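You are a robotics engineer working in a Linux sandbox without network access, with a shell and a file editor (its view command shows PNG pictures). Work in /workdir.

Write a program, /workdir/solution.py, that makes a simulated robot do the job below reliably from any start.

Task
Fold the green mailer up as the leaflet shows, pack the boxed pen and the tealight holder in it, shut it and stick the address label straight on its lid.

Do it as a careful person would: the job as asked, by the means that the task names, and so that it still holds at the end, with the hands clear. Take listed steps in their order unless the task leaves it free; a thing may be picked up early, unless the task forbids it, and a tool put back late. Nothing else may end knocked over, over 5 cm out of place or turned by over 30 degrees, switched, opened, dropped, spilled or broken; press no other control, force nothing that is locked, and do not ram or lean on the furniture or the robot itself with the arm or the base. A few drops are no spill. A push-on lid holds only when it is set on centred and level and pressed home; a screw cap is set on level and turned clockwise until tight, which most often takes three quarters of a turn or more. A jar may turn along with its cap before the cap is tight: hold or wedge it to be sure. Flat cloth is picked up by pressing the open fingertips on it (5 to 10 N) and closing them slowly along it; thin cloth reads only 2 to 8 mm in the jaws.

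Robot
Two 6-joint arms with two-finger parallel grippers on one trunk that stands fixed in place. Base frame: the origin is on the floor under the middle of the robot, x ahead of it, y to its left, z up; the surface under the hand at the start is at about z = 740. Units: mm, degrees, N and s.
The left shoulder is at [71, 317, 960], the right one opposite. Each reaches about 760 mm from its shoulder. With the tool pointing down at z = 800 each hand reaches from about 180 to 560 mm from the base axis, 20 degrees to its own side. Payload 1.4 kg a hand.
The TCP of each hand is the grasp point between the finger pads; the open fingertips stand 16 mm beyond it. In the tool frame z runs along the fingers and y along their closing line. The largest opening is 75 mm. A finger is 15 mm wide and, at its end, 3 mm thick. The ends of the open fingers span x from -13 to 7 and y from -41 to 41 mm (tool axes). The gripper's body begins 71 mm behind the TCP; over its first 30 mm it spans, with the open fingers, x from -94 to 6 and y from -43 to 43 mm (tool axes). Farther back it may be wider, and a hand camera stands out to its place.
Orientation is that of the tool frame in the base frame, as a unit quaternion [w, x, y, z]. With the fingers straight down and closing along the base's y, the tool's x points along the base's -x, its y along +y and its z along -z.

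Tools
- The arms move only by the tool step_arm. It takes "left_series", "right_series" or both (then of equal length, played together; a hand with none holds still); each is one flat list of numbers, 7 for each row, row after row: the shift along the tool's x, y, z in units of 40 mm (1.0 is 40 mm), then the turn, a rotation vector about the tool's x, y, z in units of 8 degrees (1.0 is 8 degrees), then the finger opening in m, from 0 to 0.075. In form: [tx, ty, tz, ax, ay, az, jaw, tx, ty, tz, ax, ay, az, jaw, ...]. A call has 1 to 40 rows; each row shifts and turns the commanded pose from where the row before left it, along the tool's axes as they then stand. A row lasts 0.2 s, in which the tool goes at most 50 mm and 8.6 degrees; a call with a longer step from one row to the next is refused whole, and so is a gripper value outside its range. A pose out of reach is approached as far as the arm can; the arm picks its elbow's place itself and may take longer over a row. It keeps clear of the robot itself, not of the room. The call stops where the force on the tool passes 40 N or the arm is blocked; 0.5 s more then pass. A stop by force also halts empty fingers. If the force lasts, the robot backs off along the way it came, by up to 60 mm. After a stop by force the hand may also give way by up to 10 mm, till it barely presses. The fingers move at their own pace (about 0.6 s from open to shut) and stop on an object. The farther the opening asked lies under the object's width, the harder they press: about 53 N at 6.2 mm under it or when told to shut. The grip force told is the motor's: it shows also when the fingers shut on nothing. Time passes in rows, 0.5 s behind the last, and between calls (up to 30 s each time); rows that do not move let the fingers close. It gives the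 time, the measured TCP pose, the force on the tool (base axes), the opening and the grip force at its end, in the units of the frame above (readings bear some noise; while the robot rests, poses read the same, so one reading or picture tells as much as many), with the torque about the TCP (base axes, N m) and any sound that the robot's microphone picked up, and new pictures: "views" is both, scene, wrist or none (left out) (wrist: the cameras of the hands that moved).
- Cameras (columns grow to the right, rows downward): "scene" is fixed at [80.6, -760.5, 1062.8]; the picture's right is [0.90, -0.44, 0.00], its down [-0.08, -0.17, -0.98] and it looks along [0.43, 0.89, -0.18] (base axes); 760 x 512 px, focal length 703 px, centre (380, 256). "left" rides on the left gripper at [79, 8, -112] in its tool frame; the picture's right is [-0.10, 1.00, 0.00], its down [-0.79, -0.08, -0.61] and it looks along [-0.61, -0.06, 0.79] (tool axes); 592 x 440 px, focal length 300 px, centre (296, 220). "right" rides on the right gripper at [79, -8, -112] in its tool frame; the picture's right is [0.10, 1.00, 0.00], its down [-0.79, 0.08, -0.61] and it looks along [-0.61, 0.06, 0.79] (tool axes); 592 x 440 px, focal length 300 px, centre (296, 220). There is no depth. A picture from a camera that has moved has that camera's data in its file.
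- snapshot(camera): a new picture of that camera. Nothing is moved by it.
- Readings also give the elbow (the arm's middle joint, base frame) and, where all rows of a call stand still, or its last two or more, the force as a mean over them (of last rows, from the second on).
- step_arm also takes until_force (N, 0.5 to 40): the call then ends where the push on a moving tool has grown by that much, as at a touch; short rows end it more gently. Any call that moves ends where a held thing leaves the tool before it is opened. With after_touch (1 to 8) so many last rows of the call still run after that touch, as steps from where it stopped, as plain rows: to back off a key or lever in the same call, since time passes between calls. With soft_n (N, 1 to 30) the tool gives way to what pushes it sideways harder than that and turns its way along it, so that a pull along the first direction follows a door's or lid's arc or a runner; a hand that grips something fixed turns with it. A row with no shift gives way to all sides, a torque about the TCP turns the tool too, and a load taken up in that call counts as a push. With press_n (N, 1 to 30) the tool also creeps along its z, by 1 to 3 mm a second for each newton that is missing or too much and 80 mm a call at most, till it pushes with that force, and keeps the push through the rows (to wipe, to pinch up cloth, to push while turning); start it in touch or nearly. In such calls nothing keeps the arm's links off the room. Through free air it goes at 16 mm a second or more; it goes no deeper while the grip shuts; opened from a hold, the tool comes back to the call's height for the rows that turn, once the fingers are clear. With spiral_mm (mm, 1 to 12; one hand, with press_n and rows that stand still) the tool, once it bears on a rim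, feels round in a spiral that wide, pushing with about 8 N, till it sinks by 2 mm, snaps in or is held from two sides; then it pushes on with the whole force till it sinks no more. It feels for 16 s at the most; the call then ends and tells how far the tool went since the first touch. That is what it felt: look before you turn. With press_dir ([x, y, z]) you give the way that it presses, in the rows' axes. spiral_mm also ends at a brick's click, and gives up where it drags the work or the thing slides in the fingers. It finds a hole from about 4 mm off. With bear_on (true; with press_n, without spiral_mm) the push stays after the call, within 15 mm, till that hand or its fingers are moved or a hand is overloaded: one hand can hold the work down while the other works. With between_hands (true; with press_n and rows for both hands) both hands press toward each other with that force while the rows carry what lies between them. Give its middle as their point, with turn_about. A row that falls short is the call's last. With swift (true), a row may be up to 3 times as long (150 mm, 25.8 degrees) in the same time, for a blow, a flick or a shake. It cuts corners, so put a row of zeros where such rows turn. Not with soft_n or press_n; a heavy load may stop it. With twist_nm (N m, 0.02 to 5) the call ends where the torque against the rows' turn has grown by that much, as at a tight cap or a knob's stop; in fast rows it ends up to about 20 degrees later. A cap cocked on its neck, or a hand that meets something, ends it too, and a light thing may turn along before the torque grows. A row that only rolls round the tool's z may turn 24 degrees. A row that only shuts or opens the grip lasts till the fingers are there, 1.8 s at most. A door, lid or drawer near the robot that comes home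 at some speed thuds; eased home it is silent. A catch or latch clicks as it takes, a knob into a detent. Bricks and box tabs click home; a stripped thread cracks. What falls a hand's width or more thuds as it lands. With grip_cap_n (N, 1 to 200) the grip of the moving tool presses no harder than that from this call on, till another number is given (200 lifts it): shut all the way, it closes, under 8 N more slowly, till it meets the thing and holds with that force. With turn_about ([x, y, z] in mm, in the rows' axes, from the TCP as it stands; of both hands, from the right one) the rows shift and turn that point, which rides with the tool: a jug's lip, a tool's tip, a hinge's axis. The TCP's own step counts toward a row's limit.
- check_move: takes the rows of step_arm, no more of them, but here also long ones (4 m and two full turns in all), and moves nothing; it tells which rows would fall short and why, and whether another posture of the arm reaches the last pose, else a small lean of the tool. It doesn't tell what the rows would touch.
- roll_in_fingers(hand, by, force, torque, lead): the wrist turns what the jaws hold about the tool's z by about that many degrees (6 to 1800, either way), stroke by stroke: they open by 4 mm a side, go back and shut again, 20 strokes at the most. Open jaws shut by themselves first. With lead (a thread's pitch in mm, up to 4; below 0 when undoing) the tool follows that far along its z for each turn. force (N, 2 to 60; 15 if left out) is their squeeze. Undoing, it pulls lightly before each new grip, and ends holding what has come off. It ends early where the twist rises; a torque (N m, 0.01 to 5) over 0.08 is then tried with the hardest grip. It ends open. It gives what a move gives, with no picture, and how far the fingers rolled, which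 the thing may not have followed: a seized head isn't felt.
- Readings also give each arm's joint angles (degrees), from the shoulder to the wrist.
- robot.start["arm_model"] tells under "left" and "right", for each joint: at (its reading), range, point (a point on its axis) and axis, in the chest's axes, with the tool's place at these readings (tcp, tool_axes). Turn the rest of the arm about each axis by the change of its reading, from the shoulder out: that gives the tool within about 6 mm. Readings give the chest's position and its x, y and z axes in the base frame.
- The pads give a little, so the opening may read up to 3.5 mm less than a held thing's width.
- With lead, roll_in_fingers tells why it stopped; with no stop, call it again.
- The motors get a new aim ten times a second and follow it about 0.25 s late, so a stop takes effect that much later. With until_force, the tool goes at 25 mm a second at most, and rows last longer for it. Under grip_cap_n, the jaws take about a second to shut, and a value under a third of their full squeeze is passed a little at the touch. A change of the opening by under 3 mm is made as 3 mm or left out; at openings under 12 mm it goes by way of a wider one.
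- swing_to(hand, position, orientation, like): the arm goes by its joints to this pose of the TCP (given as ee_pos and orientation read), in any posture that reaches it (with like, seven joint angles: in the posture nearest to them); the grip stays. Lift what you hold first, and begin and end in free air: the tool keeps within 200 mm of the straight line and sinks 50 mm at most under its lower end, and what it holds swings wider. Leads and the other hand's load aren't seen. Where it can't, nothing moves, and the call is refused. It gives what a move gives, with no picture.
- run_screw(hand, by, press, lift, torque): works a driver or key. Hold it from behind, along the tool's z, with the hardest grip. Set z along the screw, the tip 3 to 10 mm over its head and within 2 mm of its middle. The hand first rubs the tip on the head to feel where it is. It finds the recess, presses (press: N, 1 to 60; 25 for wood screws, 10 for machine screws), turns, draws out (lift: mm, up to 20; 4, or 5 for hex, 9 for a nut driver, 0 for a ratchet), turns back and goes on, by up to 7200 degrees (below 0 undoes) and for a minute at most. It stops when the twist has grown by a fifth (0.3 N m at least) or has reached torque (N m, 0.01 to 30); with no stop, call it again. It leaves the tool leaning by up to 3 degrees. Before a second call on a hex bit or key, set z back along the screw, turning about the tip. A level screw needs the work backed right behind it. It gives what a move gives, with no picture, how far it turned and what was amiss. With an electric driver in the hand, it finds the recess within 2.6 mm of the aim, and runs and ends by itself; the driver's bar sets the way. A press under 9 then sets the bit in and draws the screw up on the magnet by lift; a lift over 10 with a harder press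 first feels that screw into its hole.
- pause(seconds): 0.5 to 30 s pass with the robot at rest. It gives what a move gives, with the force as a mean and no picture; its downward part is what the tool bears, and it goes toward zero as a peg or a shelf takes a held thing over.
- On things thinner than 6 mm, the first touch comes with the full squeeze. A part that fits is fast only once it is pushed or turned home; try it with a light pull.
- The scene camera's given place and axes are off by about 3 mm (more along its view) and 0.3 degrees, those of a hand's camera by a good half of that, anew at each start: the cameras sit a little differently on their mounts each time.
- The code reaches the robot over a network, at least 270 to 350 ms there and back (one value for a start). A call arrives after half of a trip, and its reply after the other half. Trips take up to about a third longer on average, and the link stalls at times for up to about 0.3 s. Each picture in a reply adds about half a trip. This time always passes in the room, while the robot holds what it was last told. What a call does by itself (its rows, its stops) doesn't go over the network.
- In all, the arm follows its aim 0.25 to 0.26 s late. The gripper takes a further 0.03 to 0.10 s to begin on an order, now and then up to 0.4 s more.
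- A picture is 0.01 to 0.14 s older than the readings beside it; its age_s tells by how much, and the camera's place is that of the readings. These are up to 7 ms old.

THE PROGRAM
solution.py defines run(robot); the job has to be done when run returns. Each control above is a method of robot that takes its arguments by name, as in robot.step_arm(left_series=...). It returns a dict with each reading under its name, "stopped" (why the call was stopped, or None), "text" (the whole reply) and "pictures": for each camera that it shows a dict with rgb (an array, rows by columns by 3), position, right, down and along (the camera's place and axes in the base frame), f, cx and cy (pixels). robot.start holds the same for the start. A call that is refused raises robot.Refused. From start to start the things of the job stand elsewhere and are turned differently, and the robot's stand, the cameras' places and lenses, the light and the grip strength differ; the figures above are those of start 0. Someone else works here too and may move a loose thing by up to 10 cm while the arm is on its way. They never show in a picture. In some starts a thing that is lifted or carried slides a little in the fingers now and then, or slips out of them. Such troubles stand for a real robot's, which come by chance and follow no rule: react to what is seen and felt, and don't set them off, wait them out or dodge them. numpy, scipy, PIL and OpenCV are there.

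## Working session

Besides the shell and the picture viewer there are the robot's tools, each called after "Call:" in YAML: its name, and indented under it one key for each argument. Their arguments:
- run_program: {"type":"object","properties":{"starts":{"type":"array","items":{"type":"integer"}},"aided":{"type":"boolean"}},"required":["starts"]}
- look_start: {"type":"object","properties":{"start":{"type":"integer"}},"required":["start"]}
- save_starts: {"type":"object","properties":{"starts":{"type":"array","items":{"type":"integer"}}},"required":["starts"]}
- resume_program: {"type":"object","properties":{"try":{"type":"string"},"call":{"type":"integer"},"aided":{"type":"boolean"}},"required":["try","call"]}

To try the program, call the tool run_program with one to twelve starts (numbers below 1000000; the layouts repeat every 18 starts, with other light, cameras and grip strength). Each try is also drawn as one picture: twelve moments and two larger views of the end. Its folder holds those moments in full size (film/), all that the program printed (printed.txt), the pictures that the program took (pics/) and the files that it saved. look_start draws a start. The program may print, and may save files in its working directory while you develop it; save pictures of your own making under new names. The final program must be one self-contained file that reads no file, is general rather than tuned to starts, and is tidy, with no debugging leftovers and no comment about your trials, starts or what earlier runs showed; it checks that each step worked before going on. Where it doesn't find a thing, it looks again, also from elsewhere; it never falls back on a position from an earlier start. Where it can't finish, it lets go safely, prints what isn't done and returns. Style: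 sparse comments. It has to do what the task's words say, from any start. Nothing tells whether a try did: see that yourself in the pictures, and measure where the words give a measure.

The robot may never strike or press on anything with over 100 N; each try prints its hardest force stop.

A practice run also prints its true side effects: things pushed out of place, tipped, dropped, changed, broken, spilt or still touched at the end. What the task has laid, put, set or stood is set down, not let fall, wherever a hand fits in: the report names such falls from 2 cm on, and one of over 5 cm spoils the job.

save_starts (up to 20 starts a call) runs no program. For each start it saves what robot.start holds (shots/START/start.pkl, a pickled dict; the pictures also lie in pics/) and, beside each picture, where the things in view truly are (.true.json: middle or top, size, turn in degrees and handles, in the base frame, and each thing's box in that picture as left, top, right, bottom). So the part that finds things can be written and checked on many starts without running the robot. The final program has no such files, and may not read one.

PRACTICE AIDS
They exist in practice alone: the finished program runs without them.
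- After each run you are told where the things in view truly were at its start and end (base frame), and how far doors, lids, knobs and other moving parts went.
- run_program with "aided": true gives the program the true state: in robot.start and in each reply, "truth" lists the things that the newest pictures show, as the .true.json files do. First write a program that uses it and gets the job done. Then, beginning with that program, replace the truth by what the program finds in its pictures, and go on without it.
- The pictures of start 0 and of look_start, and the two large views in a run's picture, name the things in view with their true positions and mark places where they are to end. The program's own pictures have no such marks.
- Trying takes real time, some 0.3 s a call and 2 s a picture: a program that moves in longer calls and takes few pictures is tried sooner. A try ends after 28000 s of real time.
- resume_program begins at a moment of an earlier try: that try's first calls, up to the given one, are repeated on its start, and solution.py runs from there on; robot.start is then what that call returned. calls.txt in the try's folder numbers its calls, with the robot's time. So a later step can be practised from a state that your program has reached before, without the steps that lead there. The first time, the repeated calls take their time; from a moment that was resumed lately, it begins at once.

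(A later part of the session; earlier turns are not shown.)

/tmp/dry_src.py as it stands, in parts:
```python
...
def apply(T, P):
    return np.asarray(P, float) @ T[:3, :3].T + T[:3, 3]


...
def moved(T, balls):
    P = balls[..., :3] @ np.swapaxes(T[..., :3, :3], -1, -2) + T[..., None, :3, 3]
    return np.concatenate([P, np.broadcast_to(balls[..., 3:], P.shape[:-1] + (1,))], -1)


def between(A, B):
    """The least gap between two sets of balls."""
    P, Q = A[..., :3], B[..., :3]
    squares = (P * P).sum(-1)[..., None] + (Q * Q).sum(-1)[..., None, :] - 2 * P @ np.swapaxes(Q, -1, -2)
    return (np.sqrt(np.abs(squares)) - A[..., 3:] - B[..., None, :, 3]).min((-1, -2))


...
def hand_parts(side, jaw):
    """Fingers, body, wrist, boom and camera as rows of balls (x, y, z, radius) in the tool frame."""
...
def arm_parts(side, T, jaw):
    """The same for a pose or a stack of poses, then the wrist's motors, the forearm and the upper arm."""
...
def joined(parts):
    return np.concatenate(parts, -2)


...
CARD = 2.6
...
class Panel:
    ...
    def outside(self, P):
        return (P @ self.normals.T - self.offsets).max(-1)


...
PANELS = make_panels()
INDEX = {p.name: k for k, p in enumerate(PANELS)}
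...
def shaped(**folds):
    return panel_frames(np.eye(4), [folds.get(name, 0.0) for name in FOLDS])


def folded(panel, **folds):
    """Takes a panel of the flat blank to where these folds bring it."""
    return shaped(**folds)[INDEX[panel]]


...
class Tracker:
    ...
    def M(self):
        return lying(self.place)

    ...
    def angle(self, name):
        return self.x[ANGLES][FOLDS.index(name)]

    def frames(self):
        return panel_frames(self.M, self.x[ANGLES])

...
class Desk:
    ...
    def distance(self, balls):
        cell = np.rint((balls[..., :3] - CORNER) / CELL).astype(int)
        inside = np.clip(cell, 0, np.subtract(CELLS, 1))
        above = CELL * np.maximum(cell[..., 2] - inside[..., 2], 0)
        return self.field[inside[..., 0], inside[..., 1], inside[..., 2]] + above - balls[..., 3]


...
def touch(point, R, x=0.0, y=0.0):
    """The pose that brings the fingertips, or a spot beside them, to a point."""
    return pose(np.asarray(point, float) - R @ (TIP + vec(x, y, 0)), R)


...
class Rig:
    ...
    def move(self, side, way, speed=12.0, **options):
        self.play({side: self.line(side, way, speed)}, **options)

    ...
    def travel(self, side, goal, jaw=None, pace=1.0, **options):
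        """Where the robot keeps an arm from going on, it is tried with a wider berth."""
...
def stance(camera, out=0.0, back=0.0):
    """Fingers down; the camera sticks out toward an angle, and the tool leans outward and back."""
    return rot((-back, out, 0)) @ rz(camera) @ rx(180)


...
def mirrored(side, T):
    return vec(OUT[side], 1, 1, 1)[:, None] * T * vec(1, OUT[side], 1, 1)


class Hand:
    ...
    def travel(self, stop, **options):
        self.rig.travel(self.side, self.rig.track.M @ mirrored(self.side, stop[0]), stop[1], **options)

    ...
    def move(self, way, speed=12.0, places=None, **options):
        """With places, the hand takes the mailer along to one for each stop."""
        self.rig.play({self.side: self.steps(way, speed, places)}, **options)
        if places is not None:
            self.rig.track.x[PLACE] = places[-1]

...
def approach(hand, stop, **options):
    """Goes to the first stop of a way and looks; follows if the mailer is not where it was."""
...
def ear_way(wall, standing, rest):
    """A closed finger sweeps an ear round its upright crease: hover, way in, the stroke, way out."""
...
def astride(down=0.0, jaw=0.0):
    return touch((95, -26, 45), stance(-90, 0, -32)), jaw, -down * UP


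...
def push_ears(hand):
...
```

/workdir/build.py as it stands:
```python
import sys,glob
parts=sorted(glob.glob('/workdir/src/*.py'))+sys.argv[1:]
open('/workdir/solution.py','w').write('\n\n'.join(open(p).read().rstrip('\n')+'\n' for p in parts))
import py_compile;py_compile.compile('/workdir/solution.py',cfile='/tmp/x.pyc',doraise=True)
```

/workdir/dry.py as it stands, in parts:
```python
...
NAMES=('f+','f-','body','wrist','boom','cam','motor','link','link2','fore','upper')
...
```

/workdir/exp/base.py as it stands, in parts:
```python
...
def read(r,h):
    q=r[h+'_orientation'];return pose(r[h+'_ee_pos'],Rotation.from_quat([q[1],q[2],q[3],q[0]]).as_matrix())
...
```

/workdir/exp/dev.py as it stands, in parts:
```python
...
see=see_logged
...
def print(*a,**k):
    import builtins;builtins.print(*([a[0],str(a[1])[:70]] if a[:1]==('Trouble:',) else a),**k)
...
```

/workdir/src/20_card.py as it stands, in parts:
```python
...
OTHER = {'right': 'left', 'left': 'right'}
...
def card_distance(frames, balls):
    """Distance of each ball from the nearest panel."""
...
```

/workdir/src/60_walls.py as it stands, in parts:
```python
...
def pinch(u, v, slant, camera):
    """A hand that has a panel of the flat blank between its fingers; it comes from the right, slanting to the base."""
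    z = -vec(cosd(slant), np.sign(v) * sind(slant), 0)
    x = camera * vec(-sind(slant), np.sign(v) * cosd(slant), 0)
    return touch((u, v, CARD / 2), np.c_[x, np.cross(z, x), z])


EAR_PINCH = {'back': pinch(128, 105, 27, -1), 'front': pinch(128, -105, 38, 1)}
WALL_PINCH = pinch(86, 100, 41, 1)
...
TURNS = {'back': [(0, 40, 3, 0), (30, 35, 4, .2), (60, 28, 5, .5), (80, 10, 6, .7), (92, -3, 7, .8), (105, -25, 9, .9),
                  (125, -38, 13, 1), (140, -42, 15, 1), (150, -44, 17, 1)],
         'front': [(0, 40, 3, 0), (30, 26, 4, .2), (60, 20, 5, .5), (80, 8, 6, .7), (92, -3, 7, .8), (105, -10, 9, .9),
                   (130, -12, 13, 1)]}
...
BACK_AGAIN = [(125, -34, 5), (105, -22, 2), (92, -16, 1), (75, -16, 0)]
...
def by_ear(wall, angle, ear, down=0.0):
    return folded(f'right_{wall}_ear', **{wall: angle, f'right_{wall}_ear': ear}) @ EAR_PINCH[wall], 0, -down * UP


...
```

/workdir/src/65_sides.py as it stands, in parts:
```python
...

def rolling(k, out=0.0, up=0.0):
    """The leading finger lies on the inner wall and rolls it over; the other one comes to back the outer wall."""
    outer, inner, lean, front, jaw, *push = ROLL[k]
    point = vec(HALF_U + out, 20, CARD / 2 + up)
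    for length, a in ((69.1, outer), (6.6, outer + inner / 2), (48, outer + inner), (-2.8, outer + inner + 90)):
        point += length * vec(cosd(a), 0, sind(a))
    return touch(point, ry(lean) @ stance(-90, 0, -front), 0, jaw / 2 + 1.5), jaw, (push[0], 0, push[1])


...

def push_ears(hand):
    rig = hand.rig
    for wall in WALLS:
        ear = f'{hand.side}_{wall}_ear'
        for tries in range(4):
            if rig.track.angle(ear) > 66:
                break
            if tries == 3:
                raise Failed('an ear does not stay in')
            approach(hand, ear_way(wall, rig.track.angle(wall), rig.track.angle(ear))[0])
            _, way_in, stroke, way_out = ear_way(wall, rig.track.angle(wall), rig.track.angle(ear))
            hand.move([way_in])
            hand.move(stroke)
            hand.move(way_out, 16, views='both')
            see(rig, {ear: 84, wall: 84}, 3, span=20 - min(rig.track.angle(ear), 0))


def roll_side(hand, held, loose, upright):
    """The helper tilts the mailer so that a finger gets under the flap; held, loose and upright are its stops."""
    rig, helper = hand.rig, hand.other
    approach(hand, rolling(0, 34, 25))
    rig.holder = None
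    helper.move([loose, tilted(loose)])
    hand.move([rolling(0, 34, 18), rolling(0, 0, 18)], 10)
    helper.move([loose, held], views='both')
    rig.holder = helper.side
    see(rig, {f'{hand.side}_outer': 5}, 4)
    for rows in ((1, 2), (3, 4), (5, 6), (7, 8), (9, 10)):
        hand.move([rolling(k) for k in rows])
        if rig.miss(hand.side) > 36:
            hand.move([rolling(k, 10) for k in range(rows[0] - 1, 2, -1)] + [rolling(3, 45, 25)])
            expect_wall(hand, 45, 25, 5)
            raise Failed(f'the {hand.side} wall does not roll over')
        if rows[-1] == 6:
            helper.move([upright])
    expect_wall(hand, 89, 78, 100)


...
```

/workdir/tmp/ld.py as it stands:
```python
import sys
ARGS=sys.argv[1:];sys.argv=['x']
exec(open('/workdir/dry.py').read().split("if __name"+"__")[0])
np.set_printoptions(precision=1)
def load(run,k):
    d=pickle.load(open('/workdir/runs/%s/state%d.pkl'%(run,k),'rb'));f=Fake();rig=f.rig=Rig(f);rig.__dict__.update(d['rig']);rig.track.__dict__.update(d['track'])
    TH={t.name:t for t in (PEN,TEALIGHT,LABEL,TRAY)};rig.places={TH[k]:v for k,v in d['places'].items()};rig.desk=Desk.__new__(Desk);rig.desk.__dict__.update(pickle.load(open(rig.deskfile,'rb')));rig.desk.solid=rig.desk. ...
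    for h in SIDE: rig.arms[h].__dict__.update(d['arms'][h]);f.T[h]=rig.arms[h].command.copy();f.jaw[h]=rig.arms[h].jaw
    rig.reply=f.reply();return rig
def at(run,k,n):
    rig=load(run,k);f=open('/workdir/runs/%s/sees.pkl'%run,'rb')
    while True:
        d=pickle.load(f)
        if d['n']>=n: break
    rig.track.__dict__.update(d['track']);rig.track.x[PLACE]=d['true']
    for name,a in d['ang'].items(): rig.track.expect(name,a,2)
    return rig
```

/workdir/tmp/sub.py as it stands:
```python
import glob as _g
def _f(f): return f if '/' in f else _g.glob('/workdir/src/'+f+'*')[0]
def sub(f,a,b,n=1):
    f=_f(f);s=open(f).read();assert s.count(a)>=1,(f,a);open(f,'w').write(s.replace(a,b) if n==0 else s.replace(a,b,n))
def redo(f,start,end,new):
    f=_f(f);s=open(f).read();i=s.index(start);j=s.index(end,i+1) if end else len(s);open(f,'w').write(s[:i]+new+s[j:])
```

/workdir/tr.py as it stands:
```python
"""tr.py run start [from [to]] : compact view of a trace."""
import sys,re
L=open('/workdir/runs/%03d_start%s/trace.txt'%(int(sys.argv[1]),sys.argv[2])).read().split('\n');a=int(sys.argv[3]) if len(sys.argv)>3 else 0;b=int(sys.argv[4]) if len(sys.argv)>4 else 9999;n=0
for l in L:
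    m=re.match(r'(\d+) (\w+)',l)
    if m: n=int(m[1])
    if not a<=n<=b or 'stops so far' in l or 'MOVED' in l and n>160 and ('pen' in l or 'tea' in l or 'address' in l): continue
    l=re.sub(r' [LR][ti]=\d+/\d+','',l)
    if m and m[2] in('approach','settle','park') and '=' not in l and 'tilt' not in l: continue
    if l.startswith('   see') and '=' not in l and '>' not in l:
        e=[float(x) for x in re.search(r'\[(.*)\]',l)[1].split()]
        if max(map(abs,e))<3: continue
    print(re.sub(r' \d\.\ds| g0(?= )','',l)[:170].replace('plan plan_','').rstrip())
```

View /tmp/m.png

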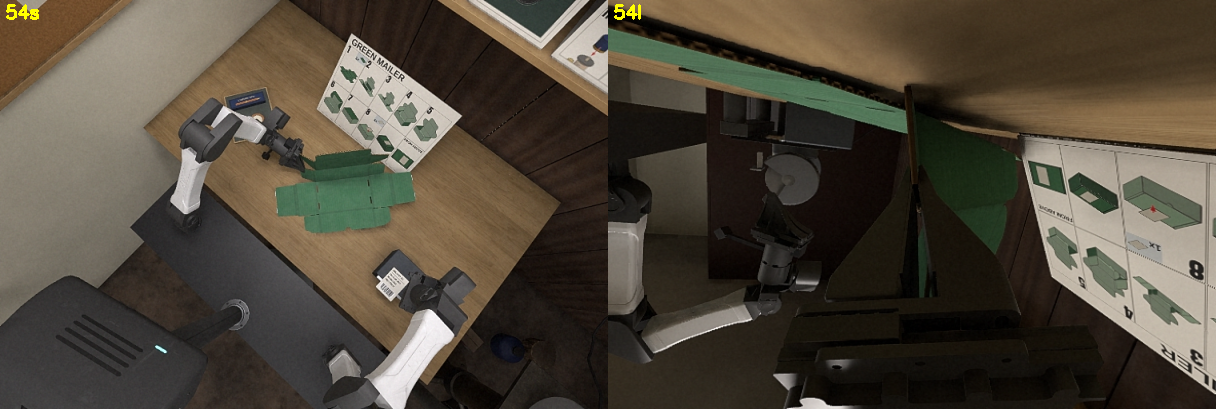

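```bash
cd /workdir && cat > tmp/t1.py <<'EOF'
exec(open('/workdir/tmp/ld.py').read())
for run,n,side in (('103_start142',144,'right'),('103_start126',137,'right'),('102_start113',171,'right')):
    rig=at(run,4,n);M=rig.track.M;print(run,rig.track.place)
    hover,way_in,stroke,out=ear_way('front',88,-19)
    hp=arm_parts(OTHER[side],M@mirrored(OTHER[side],astride()[0]),9)
    for st in [way_in,stroke[3],stroke[7],stroke[-3],stroke[-1],out[0],out[2]]:
        P=arm_parts(side,M@mirrored(side,st[0]),0)
        F=rig.track.frames()
        c=min((card_distance(F,P[j]).min(),NAMES[j]) for j in range(2,10));a=min((between(P[j],hp[i]),NAMES[j],NAMES[i]) for j in range(2,11) for i in range(2,11));d=min((rig.desk.distance(P[j]).min(),NAMES[j]) for j in range(2,10))
        print('  card %.0f %s'%c,'arms %.0f %s %s'%a,'things %.0f %s'%d)
EOF
python3 tmp/t1.py; python3 tr.py 103 140 252 262 | cut -c1-150; grep -l "leant" runs/103_start*/trace.txt; sed -n 1,109p src/20_card.py
```

```text
103_start142 [416.9 104.  -82. ]
  card 47 body arms 177 cam body things 71 link2
  card 31 body arms 177 cam motor things 66 link2
  card 29 body arms 139 cam motor things 102 link2
  card 11 motor arms 110 cam motor things 121 motor
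  card -2 motor arms 102 cam motor things 122 motor
  card 18 body arms 119 cam motor things 120 motor
  card 28 body arms 153 cam motor things 86 link2
103_start126 [412.4 164.1 -82. ]
  card 47 body arms 177 cam body things 93 cam
  card 31 body arms 180 cam body things 81 link2
  card 29 body arms 145 cam body things 108 link2
  card -1 motor arms 113 cam body things 133 link2
  card -11 motor arms 102 cam body things 144 link2
  card 8 motor arms 123 cam body things 126 link2
  card 27 body arms 159 cam body things 94 link2
102_start113 [416.1 130.2 -82. ]
  card 48 body arms 177 cam body things 99 cam
  card 31 body arms 180 cam body things 79 link2
  card 29 body arms 145 cam motor things 97 link2
  card 3 motor arms 113 cam body things 124 motor
  card -8 motor arms 102 cam body things 132 motor
  card 12 motor arms 123 cam body things 116 link2
  card 27 body arms 159 cam motor things 88 link2
252 stick_label:2351 L e 0,0,-1 F -1,1,7 dM -3,-2,-2  lab(21,2,78 y1 t2)
253 stick_label:2352 R e 0,1,0 F 0,2,-2 g14 dM -3,-2,-2  lab(21,0,70 y1 t2)
254 stick_label:2353 L e 1,0,-1 F 6,6,0 dM -3,-2,-2  lab(21,0,71 y1 t2)
   see approach:1378 err [3.4 2.1 0.6] Lw=95/103
257 label:2374 L e 0,1,2 F -2,-5,0 dM -3,-2,-1  lab(21,0,71 y1 t2)
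  ! 258 stopped in row 15 (left hand): the force on the tool passed its limit at 40 N (the readings are from after the stop); the commande FL [0.6, -1
258 label:2376 L e 0,0,0 F 1,0,1 dM -4,-1,-1  lab(22,1,71 y1 t2)
TROUBLE @258 stopped in row 15 (left hand): the force on the tool passed  label:2376 move:1052 play:1027
259 let_go:1061 L e -1,-3,-3 F 1,0,-1 g25 dM -5,2,0
261 review:1389 L e -1,-1,-1 F -3,-4,-2 dM -5,2,0
262 review:1389 L e -1,1,-1 F 2,1,0 dM -5,2,0
runs/103_start126/trace.txt
runs/103_start136/trace.txt
runs/103_start137/trace.txt
runs/103_start142/trace.txt
# ---------------------------------------------------------------- the blank
# Mailer frame: u to the right, v to the lid, z up from the desk, origin in the middle of the base.

CARD = 2.6
OUT = {'right': 1, 'left': -1}
OTHER = {'right': 'left', 'left': 'right'}
HALF_U, HALF_V, HEIGHT = 98.3, 59.0, 69.0
EAR_U, WING_U, LID = 94.8, 87.0, 114.5


class Panel:
    """A convex piece of card; the outline's last side is the crease to its parent."""

    def __init__(self, name, parent, outline, cut):
        self.name, self.parent = name, parent
        self.corners = np.c_[np.array(outline, float), np.full(len(outline), CARD / 2)]
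        self.middle = self.corners.mean(0)
        sides = np.roll(self.corners, -1, 0) - self.corners
        normals = np.cross(sides, UP) / np.linalg.norm(sides, axis=1)[:, None]
        self.normals = normals * np.sign(((self.corners - self.middle) * normals).sum(1))[:, None]
        self.offsets = (self.normals * self.corners).sum(1)
        self.pivot, self.axis = self.corners[0], np.cross(UP, self.normals[-1])
        rim = []
        for k, side in enumerate(sides):
            length = np.linalg.norm(side)
            count = max(1, int(length / 5))
            rim += [np.r_[self.corners[k] + side * t, self.normals[k], cut[k] == 'c']
                    for t in (np.arange(count) + 0.5) / count if length > 8 and cut[k] != '-']
        self.rim = np.array(rim)

    def outside(self, P):
        return (P @ self.normals.T - self.offsets).max(-1)


def make_panels():
    def both(half):
        return half + [(-u, v) for u, v in half[::-1]]

    # Sides are c: cut, f: fold, -: of no use to the eye.
    panels = [Panel('base', None, both([(HALF_U, -HALF_V), (HALF_U, HALF_V)]), 'ffff'),
              Panel('front', 'base', both([(EAR_U, -HALF_V), (EAR_U, -128.3), (12, -128.3)]), 'fc-cff'),
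              Panel('back', 'base', both([(EAR_U, HALF_V), (EAR_U, 128)]), 'ffff'),
              Panel('lid', 'back', both([(WING_U, 128), (WING_U, 242.5)]), 'ffff'),
              Panel('tuck', 'lid', both([(82, 242.5), (82, 286), (79.4, 296), (72, 303.2), (62, 305.8)]), 'cccccccccf')]
    ear = [(EAR_U, 64), (149.7, 64), (149.7, 111), (124.6, 124.7), (EAR_U, 126)]
    wing = [(WING_U, 130), (92, 131), (110, 138), (131, 157), (146.5, 180), (146.5, 216), (WING_U, 236.7)]
    for side, s in OUT.items():
        def strip(near, near_v, far, far_v):
            return [(s * near, -near_v), (s * far, -far_v), (s * far, far_v), (s * near, near_v)]

        panels += [Panel(side + '_front_ear', 'front', [(s * u, -v) for u, v in ear], 'ccccf'),
                   Panel(side + '_back_ear', 'back', [(s * u, v) for u, v in ear], 'ccccf'),
                   Panel(side + '_outer', 'base', strip(HALF_U, 60.6, 167.4, 60.6), 'cfcf'),
                   Panel(side + '_top', side + '_outer', strip(167.4, 56.6, 174, 56.6), '-f-f'),
                   Panel(side + '_inner', side + '_top', strip(174, 56.4, 241.3, 53.4), 'cccf'),
                   Panel(side + '_wing', 'lid', [(s * u, v) for u, v in wing], '-cccccf')]
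    return panels


PANELS = make_panels()
INDEX = {p.name: k for k, p in enumerate(PANELS)}
FOLDS = [p.name for p in PANELS[1:]]
RIM = np.vstack([p.rim for p in PANELS])
RIM_PANEL = np.concatenate([np.full(len(p.rim), k) for k, p in enumerate(PANELS)])
CARRIES = np.eye(len(PANELS))
for _k, _panel in enumerate(PANELS[1:], 1):
    CARRIES[_k] += CARRIES[INDEX[_panel.parent]]


def panel_frames(M, angles):
    frames = [M]
    for panel, angle in zip(PANELS[1:], angles):
        frames.append(frames[INDEX[panel.parent]] @ turn_about(panel.pivot, panel.axis * angle))
    return frames


def shaped(**folds):
    return panel_frames(np.eye(4), [folds.get(name, 0.0) for name in FOLDS])


def folded(panel, **folds):
    """Takes a panel of the flat blank to where these folds bring it."""
    return shaped(**folds)[INDEX[panel]]


def card_distance(frames, balls):
    """Distance of each ball from the nearest panel."""
    rows = []
    for panel, T in zip(PANELS, frames):
        P = apply(inv(T), balls[..., :3])
        rows.append(np.hypot(np.maximum(panel.outside(P), 0), P[..., 2] - CARD / 2))
    return np.min(rows, 0) - CARD / 2 - balls[..., 3]


def on_panels(frames, P, panel):
    F = np.array(frames)[panel]
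    return np.einsum('nij,nj->ni', F[:, :3, :3], P) + F[:, :3, 3]


def card_hit(frames, eye, P):
    """For rays from the eye through the points P: how far along (1 is at P) they first meet card."""
    first = np.full(len(P), np.inf)
    for panel, T in zip(PANELS, frames):
        e, Q = apply(inv(T), eye), apply(inv(T), P)
        face = CARD if e[2] > CARD / 2 else 0.0
        t = (face - e[2]) / np.where(np.abs(Q[:, 2] - e[2]) < 1e-6, 1e-6, Q[:, 2] - e[2])
        hit = (t > 0) & (panel.outside(e + (Q - e) * t[:, None]) < 0)
        first[hit] = np.minimum(first[hit], t[hit])
    return first
```

```bash
cd /workdir && cat > tmp/t1.py <<'EOF'
exec(open('/workdir/tmp/ld.py').read())
for p in ((128,105,27),(130,107,25),(131,107,26),(132,106,27)):
    EAR_PINCH['back']=pinch(*p,-1);o=[]
    for a,e in [r[:2] for r in TURNS['back']+BACK_AGAIN]+[(69,-13)]:
        T=by_ear('back',a,e)[0];H=hand_parts('right',2)
        o.append(min((moved(T,h)[:,2]-h[:,3]).min() for h in H[2:]))
    fr=shaped();w=PANELS[INDEX['right_wing']];P=moved(by_ear('back',0,0)[0],joined(hand_parts('right',2)[:2]))[:,:3]
    print(p,np.round(o),'wing',w.outside(P).min().round(1))
EOF
python3 tmp/t1.py
```

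```text
(128, 105, 27) [13. 68. 54. 21. 17. 38. 83. 89. 84. 77. 36. 19. -0. -4.] wing 2.5
(130, 107, 25) [17. 70. 51. 17. 14. 35. 80. 90. 86. 74. 33. 15. -4. -7.] wing 7.4
(131, 107, 26) [16. 70. 54. 20. 16. 38. 83. 91. 86. 77. 36. 18. -1. -5.] wing 6.9
(132, 106, 27) [15. 71. 56. 22. 18. 40. 85. 92. 87. 79. 37. 20.  0. -3.] wing 6.5
```

```bash
cd /workdir && cat > tmp/ed.py <<'EOF'
exec(open('tmp/sub.py').read())
sub('60_',"pinch(128, 105, 27, -1)","pinch(130, 107, 26, -1)")
sub('65_','''def rolling(k,''','''def lid_way(lid):
    """A closed finger bends a lid that leans forward so far back that it stays upright."""
    def at(a, gap=2.0, force=0.0):
        F = folded('lid', back=88, lid=a)
        return touch(apply(F, (55, 205, CARD + gap)), stance(0, 20, -38)), 0, -F[:3, 2] * force

    far = -19 - 0.7 * lid
    return [at(lid, 30), at(lid), at(far / 2, 2, 3), at(far, 2, 5), at(far, 2, 5), at(0), at(0, 30)]


def rolling(k,''')
sub('65_','''def roll_side(hand''','''def straighten_lid(hand):
    """The wing of a lid that leans forward is in the way of the side flap."""
    if hand.rig.track.angle('lid') > 4:
        approach(hand, lid_way(hand.rig.track.angle('lid'))[0])
        hand.move(lid_way(hand.rig.track.angle('lid'))[1:], 8, views='both')
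        see(hand.rig, {'lid': 0}, 4)


def roll_side(hand''')
sub('65_','''    push_ears(hand)
    hand.travel(nudge''','''    straighten_lid(hand)
    push_ears(hand)
    hand.travel(nudge''')
sub('65_','''    push_ears(hand)
    roll_side(hand, astride''','''    straighten_lid(hand)
    push_ears(hand)
    roll_side(hand, astride''')
EOF
python3 tmp/ed.py && python3 build.py exp/dev.py && python3 -c "
import pickle
exec(open('tmp/ld.py').read())
rig=load('103_start142',4);print(rig.track.folds)"
```

```text
{'front': np.float64(88.50142854927184), 'back': np.float64(89.14021861210928), 'lid': np.float64(8.610170558792989), 'tuck': np.float64(1.6539021480271003), 'right_front_ear': np.float64(-25.609453743081083), 'right_back_ear': np.float64(0.0), 'right_outer': np.float64(2.1246045886227116), 'right_top': np.float64(-2.4247837407915775), 'right_inner': np.float64(2.857940172299352), 'right_wing': np.float64(0.6055325803512894), 'left_front_ear': np.float64(89.5), 'left_back_ear': np.float64(89.5), 'left_outer': np.float64(89.7), 'left_top': np.float64(80.0), 'left_inner': np.float64(99.0), 'left_wing': np.float64(-19.82246754940571)}
```

Call:
resume_program:
  try: "103_start142"
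  call: 133
  aided: true

```text
start 142: the program ran to its end; ended at 875 s after 148 calls; force stops 0; side effects: none; picture: runs/104_start142/film.png
truly, at the start (base frame, mm): green mailer middle [319.0, 113.0, 741.0], turned -69.0 degrees; boxed pen middle [517.0, 512.0, 758.0], turned -32.0 degrees; green mailer inside top [323.0, 115.0, 743.0], turned -69.0 degrees; tealight holder middle [483.0, 427.0, 759.0], turned -34.0 degrees; address label middle [341.0, -307.0, 815.0], turned -94.0 degrees; green mailer right front ear middle [277.0, -33.0, 741.0], turned to -0.0 degrees (shut 90.0, open 0.0); green mailer front wall middle [232.0, 80.0, 741.0], turned to 0.0 degrees (shut 90.0, open 0.0); green mailer right outer wall middle [367.0, -11.0, 741.0], turned to -0.0 degrees (shut 90.0, open 0.0); green mailer right wall top middle [381.0, -46.0, 741.0], turned to 0.0 degrees (shut 90.0, open 0.0); green mailer right inner wall middle [394.0, -81.0, 741.0], turned to 0.0 degrees (shut 90.0, open 0.0); green mailer left inner wall middle [245.0, 308.0, 741.0], turned to 0.0 degrees (shut 90.0, open 0.0); green mailer left back ear middle [362.0, 260.0, 741.0], turned to 0.0 degrees (shut 90.0, open 0.0); green mailer left wall top middle [258.0, 273.0, 741.0], turned to 0.0 degrees (shut 90.0, open 0.0); green mailer right back ear middle [449.0, 33.0, 741.0], turned to 0.0 degrees (shut 90.0, open 0.0); green mailer left outer wall middle [272.0, 238.0, 741.0], turned to -0.0 degrees (shut 90.0, open 0.0); green mailer left lid wing middle [452.0, 285.0, 741.0], turned to 0.0 degrees (shut 90.0, open 0.0)
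truly, at the end (base frame, mm): green mailer middle [429.0, 44.0, 741.0], turned -82.0 degrees; address label middle [428.0, 26.0, 810.0], turned -85.0 degrees; label feeder middle [381.0, -310.0, 777.0], turned -94.0 degrees; green mailer left wall top middle [417.0, 138.0, 811.0], turned to 81.1 degrees (shut 90.0, open 0.0); green mailer left outer wall middle [416.0, 142.0, 776.0], turned to 89.7 degrees (shut 90.0, open 0.0); green mailer left inner wall middle [417.0, 135.0, 778.0], turned to 98.3 degrees (shut 90.0, open 0.0); green mailer left lid wing middle [420.0, 125.0, 783.0], turned to 103.1 degrees (shut 90.0, open 0.0); order board middle [489.0, 471.0, 744.0], turned -34.0 degrees; green mailer right wall top middle [442.0, -50.0, 811.0], turned to 80.8 degrees (shut 90.0, open 0.0); green mailer right front ear middle [409.0, -55.0, 775.0], turned to 89.5 degrees (shut 90.0, open 0.0); green mailer lid middle [429.0, 44.0, 808.0], turned to 91.3 degrees (shut 90.0, open 0.0); green mailer front wall middle [370.0, 36.0, 776.0], turned to 89.3 degrees (shut 90.0, open 0.0); green mailer right outer wall middle [442.0, -54.0, 776.0], turned to 89.7 degrees (shut 90.0, open 0.0); green mailer tuck flap middle [373.0, 37.0, 775.0], turned to 88.3 degrees (shut 90.0, open 0.0); green mailer right inner wall middle [441.0, -47.0, 778.0], turned to 98.6 degrees (shut 90.0, open 0.0); green mailer back wall middle [487.0, 52.0, 776.0], turned to 91.0 degrees (shut 90.0, open 0.0)
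truly, parts that move: green mailer right front ear turns from 90 (shut) to 0 (open) degrees: -0 at the start, -42.9 to 172 on the way, 89.5 at the end; green mailer front wall turns from 90 (shut) to 0 (open) degrees: 0 at the start, 0 to 153.7 on the way, 89.3 at the end; green mailer right outer wall turns from 90 (shut) to 0 (open) degrees: -0 at the start, -6.4 to 90.4 on the way, 89.7 at the end; green mailer right wall top turns from 90 (shut) to 0 (open) degrees: 0 at the start, 0 to 99.3 on the way, 80.8 at the end; green mailer right inner wall turns from 90 (shut) to 0 (open) degrees: 0 at the start, 0 to 104.1 on the way, 98.6 at the end; green mailer left inner wall turns from 90 (shut) to 0 (open) degrees: 0 at the start, 0 to 109.3 on the way, 98.3 at the end; green mailer left back ear turns from 90 (shut) to 0 (open) degrees: 0 at the start, -37.3 to 171.7 on the way, 89.7 at the end; green mailer left wall top turns from 90 (shut) to 0 (open) degrees: 0 at the start, 0 to 99.2 on the way, 81.1 at the end
calls 166 193 207 244 280 281
```

```bash
cd /workdir && python3 tr.py 104 142 133 150 | cut -c1-150; cat src/30_sight.py | sed -n 120,316p
```

```text
   see approach:1378 err [-2.1  3.  -0. ] L>4,-1,0
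136 take_hold:1466 L e 0,-1,-1 F -2,-4,2 g35 dM 2,-3,0
137 take_hold:1467 L e 0,-1,0 F 0,-2,0 g9 dM 3,-3,0 Li=99
   see take_hold:1468 err [-3.2  2.5  0. ]
   plan second_side:1899 right 15.8 413,107,-82 way 0
138 carry:1480 L e 1,-1,-1 F -1,-6,2 g9 dM -23,91,16
   see carry:1482 err [-2.   3.2  0.3]
139 second_side:1900 L e 0,-2,-2 F -1,-2,12 g9 dM 2,-3,0
   see approach:1378 err [-1.3  3.3  0.1]
141 straighten_lid:1818 R e 1,1,-1 F -6,8,0 dM 2,-3,1 back=87 lid=-1
   see straighten_lid:1819 err [-1.2  3.2 -0.7]
   see approach:1378 err [-1.5  3.3  0.3]
143 push_ears:1808 R e 0,-1,0 F 0,-2,1 dM 1,-3,0
144 push_ears:1809 R e 0,15,13 F 2,-3,1 dM 2,-3,0 Rbe=171
145 push_ears:1810 R e 1,-1,-1 F 0,0,-2 dM 2,-3,0 Rbe=88
   see push_ears:1811 err [-1.9  3.3  0.2]
   see approach:1378 err [-2.3  4.9  0.1]
147 push_ears:1808 R e 0,-1,0 F 1,-1,2 dM 2,-5,0
  ! 148 the right forearm leant on something, up to 6 N
148 push_ears:1809 R e -1,-9,0 F 4,-4,4 dM 4,-3,1 Rfe=172
  ! 149 the right forearm leant on something, up to 5 N
149 push_ears:1810 R e 0,-1,0 F 0,3,-1 dM 4,-3,1 Rfe=90
   see push_ears:1811 err [-1.9  3.9 -0.3] R>0,-4,0
150 approach:1377 R e 2,2,-1 F 0,-2,1 g8 dM 2,-4,0 lid=0
   see approach:1378 err [-1.5  3.2 -0.4]
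        face = face * np.sign(((eye - P) * face).sum(1))[:, None]
        keep = sample(view.screened, view.pixel(P)) > 0.99
        P, out, face, cut, panel = P[keep], out[keep], face[keep], RIM[keep, 6] > 0, RIM_PANEL[keep]
        edge, along = P + face * CARD / 2, np.cross(out, face)
        px, n = across(view, edge, along)
        n *= np.sign(((view.pixel(edge + out) - px) * n).sum(1))[:, None]
        width = ((view.pixel(edge - face * CARD) - px) * n).sum(1)
        far = np.linalg.norm(edge - eye, axis=1)
        seen = (1 - card_hit(frames, eye, edge)) * far < 2

        def green_at(offset):
            return np.isfinite(card_hit(frames, eye, eye + view.ray(px + offset[:, None] * n)))

        inner, outer = green_at(np.full(len(px), -3.0)), green_at(np.maximum(width, 0) + 3)
        step = seen & inner & ~outer & ~green_at(np.full(len(px), 1.5))
        line = seen & inner & outer & cut & (width > 1.0)
        keep = step | line
        self.P, self.n, self.line = np.where(line[:, None], P, edge)[keep], n[keep], line[keep]
        self.width, self.panel, self.scale = width[keep], panel[keep], view.f / far[keep]
        self.view, self.frames, self.px = view, frames, view.pixel(self.P)
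        self.piece = view.pixel(self.P + 5 * along[keep]) - self.px

    def slopes(self):
        """How far the edges move in the picture with the camera's pose; and with the mailer's place, folds and tilt."""
        T, rad = self.view.T, np.pi / 180
        Q = apply(inv(T), self.P)
        g = np.c_[self.n, -(self.n * Q[:, :2]).sum(1) / Q[:, 2]] * self.view.f / Q[:, 2:]
        w = g @ T[:3, :3].T
        turn = np.cross(self.P - self.frames[0][:3, 3], w) * rad
        folds = [np.cross(self.P - apply(F, panel.pivot), w) @ (F[:3, :3] @ panel.axis)
                 for F, panel in zip(self.frames[1:], PANELS[1:])]
        folds = np.transpose(folds) * CARRIES[self.panel, 1:] * rad
        return np.c_[-g, np.cross(g, Q) * rad], np.c_[w[:, :2], turn[:, 2], folds, w[:, 2], turn[:, :2]]

    def measure(self, reach):
        """How many pixels from its place each edge is seen, and whether it is seen."""
        view, most = self.view, np.ceil(np.max(reach, initial=2))
        t = np.arange(-most - 4.5, most + 4.6, 0.5)
        px = self.px[:, None] + t[:, None] * self.n[:, None]
        excess, green, clear = (sample(image, px) for image in (*view.hues[:2], view.screened))

        def at(profile, steps):
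            return profile[:, 8 + steps:len(t) - 8 + steps]

        near = (np.abs(t[8:-8]) <= np.reshape(reach, (-1, 1))) & (at(clear, -6) > 0.99) & (at(clear, 6) > 0.99)
        fall = at(excess, -2) - at(excess, 2)
        step = nearest_peak(fall, t[8:-8], near & (at(green, -6) > 0.08) & (at(green, 5) < 0.04) & (fall > 5))
        wide = (self.width > 4)[:, None]
        rims = np.where(wide, np.minimum(at(excess, -8), at(excess, 8)), np.minimum(at(excess, -6), at(excess, 6)))
        dip = rims - (at(excess, -1) + at(excess, 1)) / 2
        line = nearest_peak(dip, t[8:-8], near & (rims > 9) & (dip > 0.45 * rims))
        return np.where(self.line, line[0], step[0]), np.where(self.line, line[1], step[1])

    def merit(self, miss, found):
        """The length of edge that is seen, less some for what is missing; edges that show in one place count once."""
        px = (self.px + (miss * found)[:, None] * self.n)[:, None] + np.linspace(-0.4, 0.4, 5)[:, None] * self.piece[:, None]
        cells = px // 5 @ (1, 1000)
        return sum(weight * len(np.unique(cells[kind]))
                   for weight, kind in ((0.5, found), (-0.35, ~found & ~self.line), (-0.15, ~found & self.line)))


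class Tracker:
    """Kalman filter over the errors of both arms and of the scene camera, the mailer's place and its folds."""

    def __init__(self):
        self.x = np.zeros(73)
        self.P = np.diag(np.r_[ERROR_SPREAD, ERROR_SPREAD, 3, 3, 6, 0.3, 0.3, 0.3, 100, 100, 30, np.full(16, 0.3)] ** 2)
        self.mount, self.cameras, self.base, self.share, self.score = {}, [], np.eye(4), 0.0, 0.0
        self.fixed = np.zeros(len(FOLDS), bool)

    @property
    def place(self):
        return self.x[PLACE]

    @property
    def M(self):
        return lying(self.place)

    @property
    def folds(self):
        return dict(zip(FOLDS, self.x[ANGLES]))

    def error(self, side):
        return self.x[ERRORS[side]]

    def angle(self, name):
        return self.x[ANGLES][FOLDS.index(name)]

    def frames(self):
        return panel_frames(self.M, self.x[ANGLES])

    def expect(self, name, angle, doubt):
        k = ANGLES.start + FOLDS.index(name)
        self.P[k, :] = self.P[:, k] = 0
        self.x[k], self.P[k, k] = angle, doubt ** 2

    def fix(self, folds):
        for name, angle in folds.items():
            self.expect(name, angle, 0.8)
        self.fixed |= np.isin(FOLDS, list(folds))

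    def loosen(self, shift, turn, folds=0.0):
        self.P[54:, 54:] += np.diag(np.r_[shift, shift, turn, np.where(self.fixed, 0.1, 1) * folds] ** 2)

    def camera(self, view, x=None):
        e = (self.x if x is None else x)[ERRORS[view.name]]
        if view.name == 'scene':
            return view.given @ pose(e[:3], rot(e[3:]))
        return true_pose(view.name, view.joints, e) @ self.mount[view.name]

    def linearised(self, views):
        """The poses of the cameras; how the mailer's state and they change with the filter's, and their own spread."""
        cameras, H = [self.camera(view) for view in views], np.zeros((22 + 6 * len(views), 73))
        H[:19, 54:], spread = np.eye(19), [np.full(19, 0.02), vec(0.8, 0.5, 0.5)]
        for rows, view, T in zip(H[22:].reshape(-1, 6, 73), views, cameras):
            for k in range(73)[ERRORS[view.name]]:
                D = inv(T) @ self.camera(view, self.x + 0.01 * np.eye(73)[k])
                rows[:, k] = np.r_[D[:3, 3], rotvec(D[:3, :3])] / 0.01
            spread.append(np.repeat([0.5, 0.12], 3) * (0.2 if view.name == 'scene' else 1.0))
        return cameras, H, np.concatenate(spread)

    def after(self, views):
        """The filter as it is with these pictures taken in; share and score tell how well they agree with it."""
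        cameras, H, spread = self.linearised(views)
        S = H @ self.P @ H.T + np.diag(spread ** 2)
        prior, y, new = np.linalg.inv(S), np.zeros(len(S)), copy.deepcopy(self)
        for most in (44, 28, 18, 10, 6, 3, 2, 2):
            new.base = pose((0, 0, y[19])) @ lying(self.place + y[:3])
            new.base[:3, :3] = rot((*y[20:22], 0)) @ new.base[:3, :3]
            frames, rows, outlines = panel_frames(new.base, self.x[ANGLES] + y[3:19]), [], []
            for k, (view, T, dT) in enumerate(zip(views, cameras, y[22:].reshape(-1, 6))):
                view.T = T @ pose(dT[:3], rot(dT[3:]))
                edges = Outline(view, frames)
                J = np.zeros((len(edges.P), len(y)))
                J[:, 22 + 6 * k:28 + 6 * k], J[:, :22] = edges.slopes()
                reach = np.clip(3 * np.sqrt((J @ S * J).sum(1)), 2, np.maximum(2, most * np.minimum(edges.scale / 2, 1)))
                rows.append((J, *edges.measure(reach), reach, edges.scale, edges.line))
                outlines.append(edges)
            J, miss, found, reach, scale, line = (np.concatenate(column) for column in zip(*rows))
            step, noise = np.zeros(len(y)), 0.5 + scale * np.where(line, 1.5, 1.0)
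            for _ in range(4):
                weight = found / (1 + ((miss - J @ step) / (0.3 + reach / 3)) ** 2) / noise ** 2
                A = prior + (J.T * weight) @ J
                step = np.linalg.solve(A, J.T @ (weight * miss) - prior @ y)
            y += step
            y[3 + FOLDS.index('lid')] = min(y[3 + FOLDS.index('lid')], LID_DOWN - self.angle('lid'))
        good = found & (np.abs(miss - J @ step) < 0.8 + 0.6 * scale)
        ends = np.cumsum([len(edges.P) for edges in outlines])
        new.score = sum(map(Outline.merit, outlines, np.split(miss, ends), np.split(good, ends))) - y @ prior @ y / 2
        new.share, new.cameras = (good & ~line).sum() / ((~line).sum() + 10), [view.T for view in views]
        if new.share > 0.35:
            gain = self.P @ H.T @ prior
            new.x += gain @ y
            new.P -= gain @ (S - np.linalg.inv(A)) @ gain.T
            new.P = (new.P + new.P.T) / 2
        return new

    def scan(self, views, name, angles):
        """Of these angles for a fold, the one that the pictures bear out best."""
        def score(angle):
            frames, total = panel_frames(self.base, np.where(np.array(FOLDS) == name, angle, self.x[ANGLES])), 0.0
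            for view, T in zip(views, self.cameras):
                view.T = T
                edges = Outline(view, frames)
                total += edges.merit(*edges.measure(1.5 + edges.scale * (1 + 3 * CARRIES[edges.panel, INDEX[name]])))
            return total

        return max(angles, key=score)

    def searched(self, views, shift, turn):
        """The filter with the mailer, folded as it is believed to be, sought far round its last place."""
        frames = panel_frames(np.eye(4), self.x[ANGLES])
        inner, outer = (on_panels(frames, RIM[:, :3] + d * RIM[:, 3:6], RIM_PANEL) for d in (-9, 12))
        place, tests = self.place.copy(), []
        for view in views:
            view.T = self.camera(view)
            _, green, yellow = view.hues
            card, wood = (green > 0.08) & (yellow > 0.03), (green < -0.05) & (yellow > 0.09)
            free = np.isinf(card_hit(frames, apply(inv(self.M), view.T[:3, 3]), outer))
            tests.append((view, cv2.GaussianBlur((np.float32(card) - 0.7 * wood) * view.clear, (0, 0), 1.5),
                          np.vstack([inner[::5], outer[free][::3]]),
                          np.r_[np.ones(len(inner[::5])), -np.ones(len(outer[free][::3]))]))
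        for reach, step, swing, notch in ((shift, 12, turn, 5), (12, 3, 6, 1.5)):
            offsets = np.c_[grid(*[np.arange(-reach, reach + 1, step)] * 2)]
            offsets, best = np.c_[offsets, np.zeros(len(offsets))], (-np.inf, place)
            for yaw in np.arange(-swing, swing + 0.1, notch):
                M = lying(place + vec(0, 0, yaw))
                score = sum(sample(image, view.pixel(apply(M, P) + offsets[:, None])) @ sign
                            for view, image, P, sign in tests)
                if score.max() > best[0]:
                    best = score.max(), place + offsets[score.argmax()] + vec(0, 0, yaw)
            place = best[1]
        new = copy.deepcopy(self)
        new.P[PLACE, :] = new.P[:, PLACE] = 0
        new.x[PLACE] = place
        new.loosen(12, 4)
        return new
```

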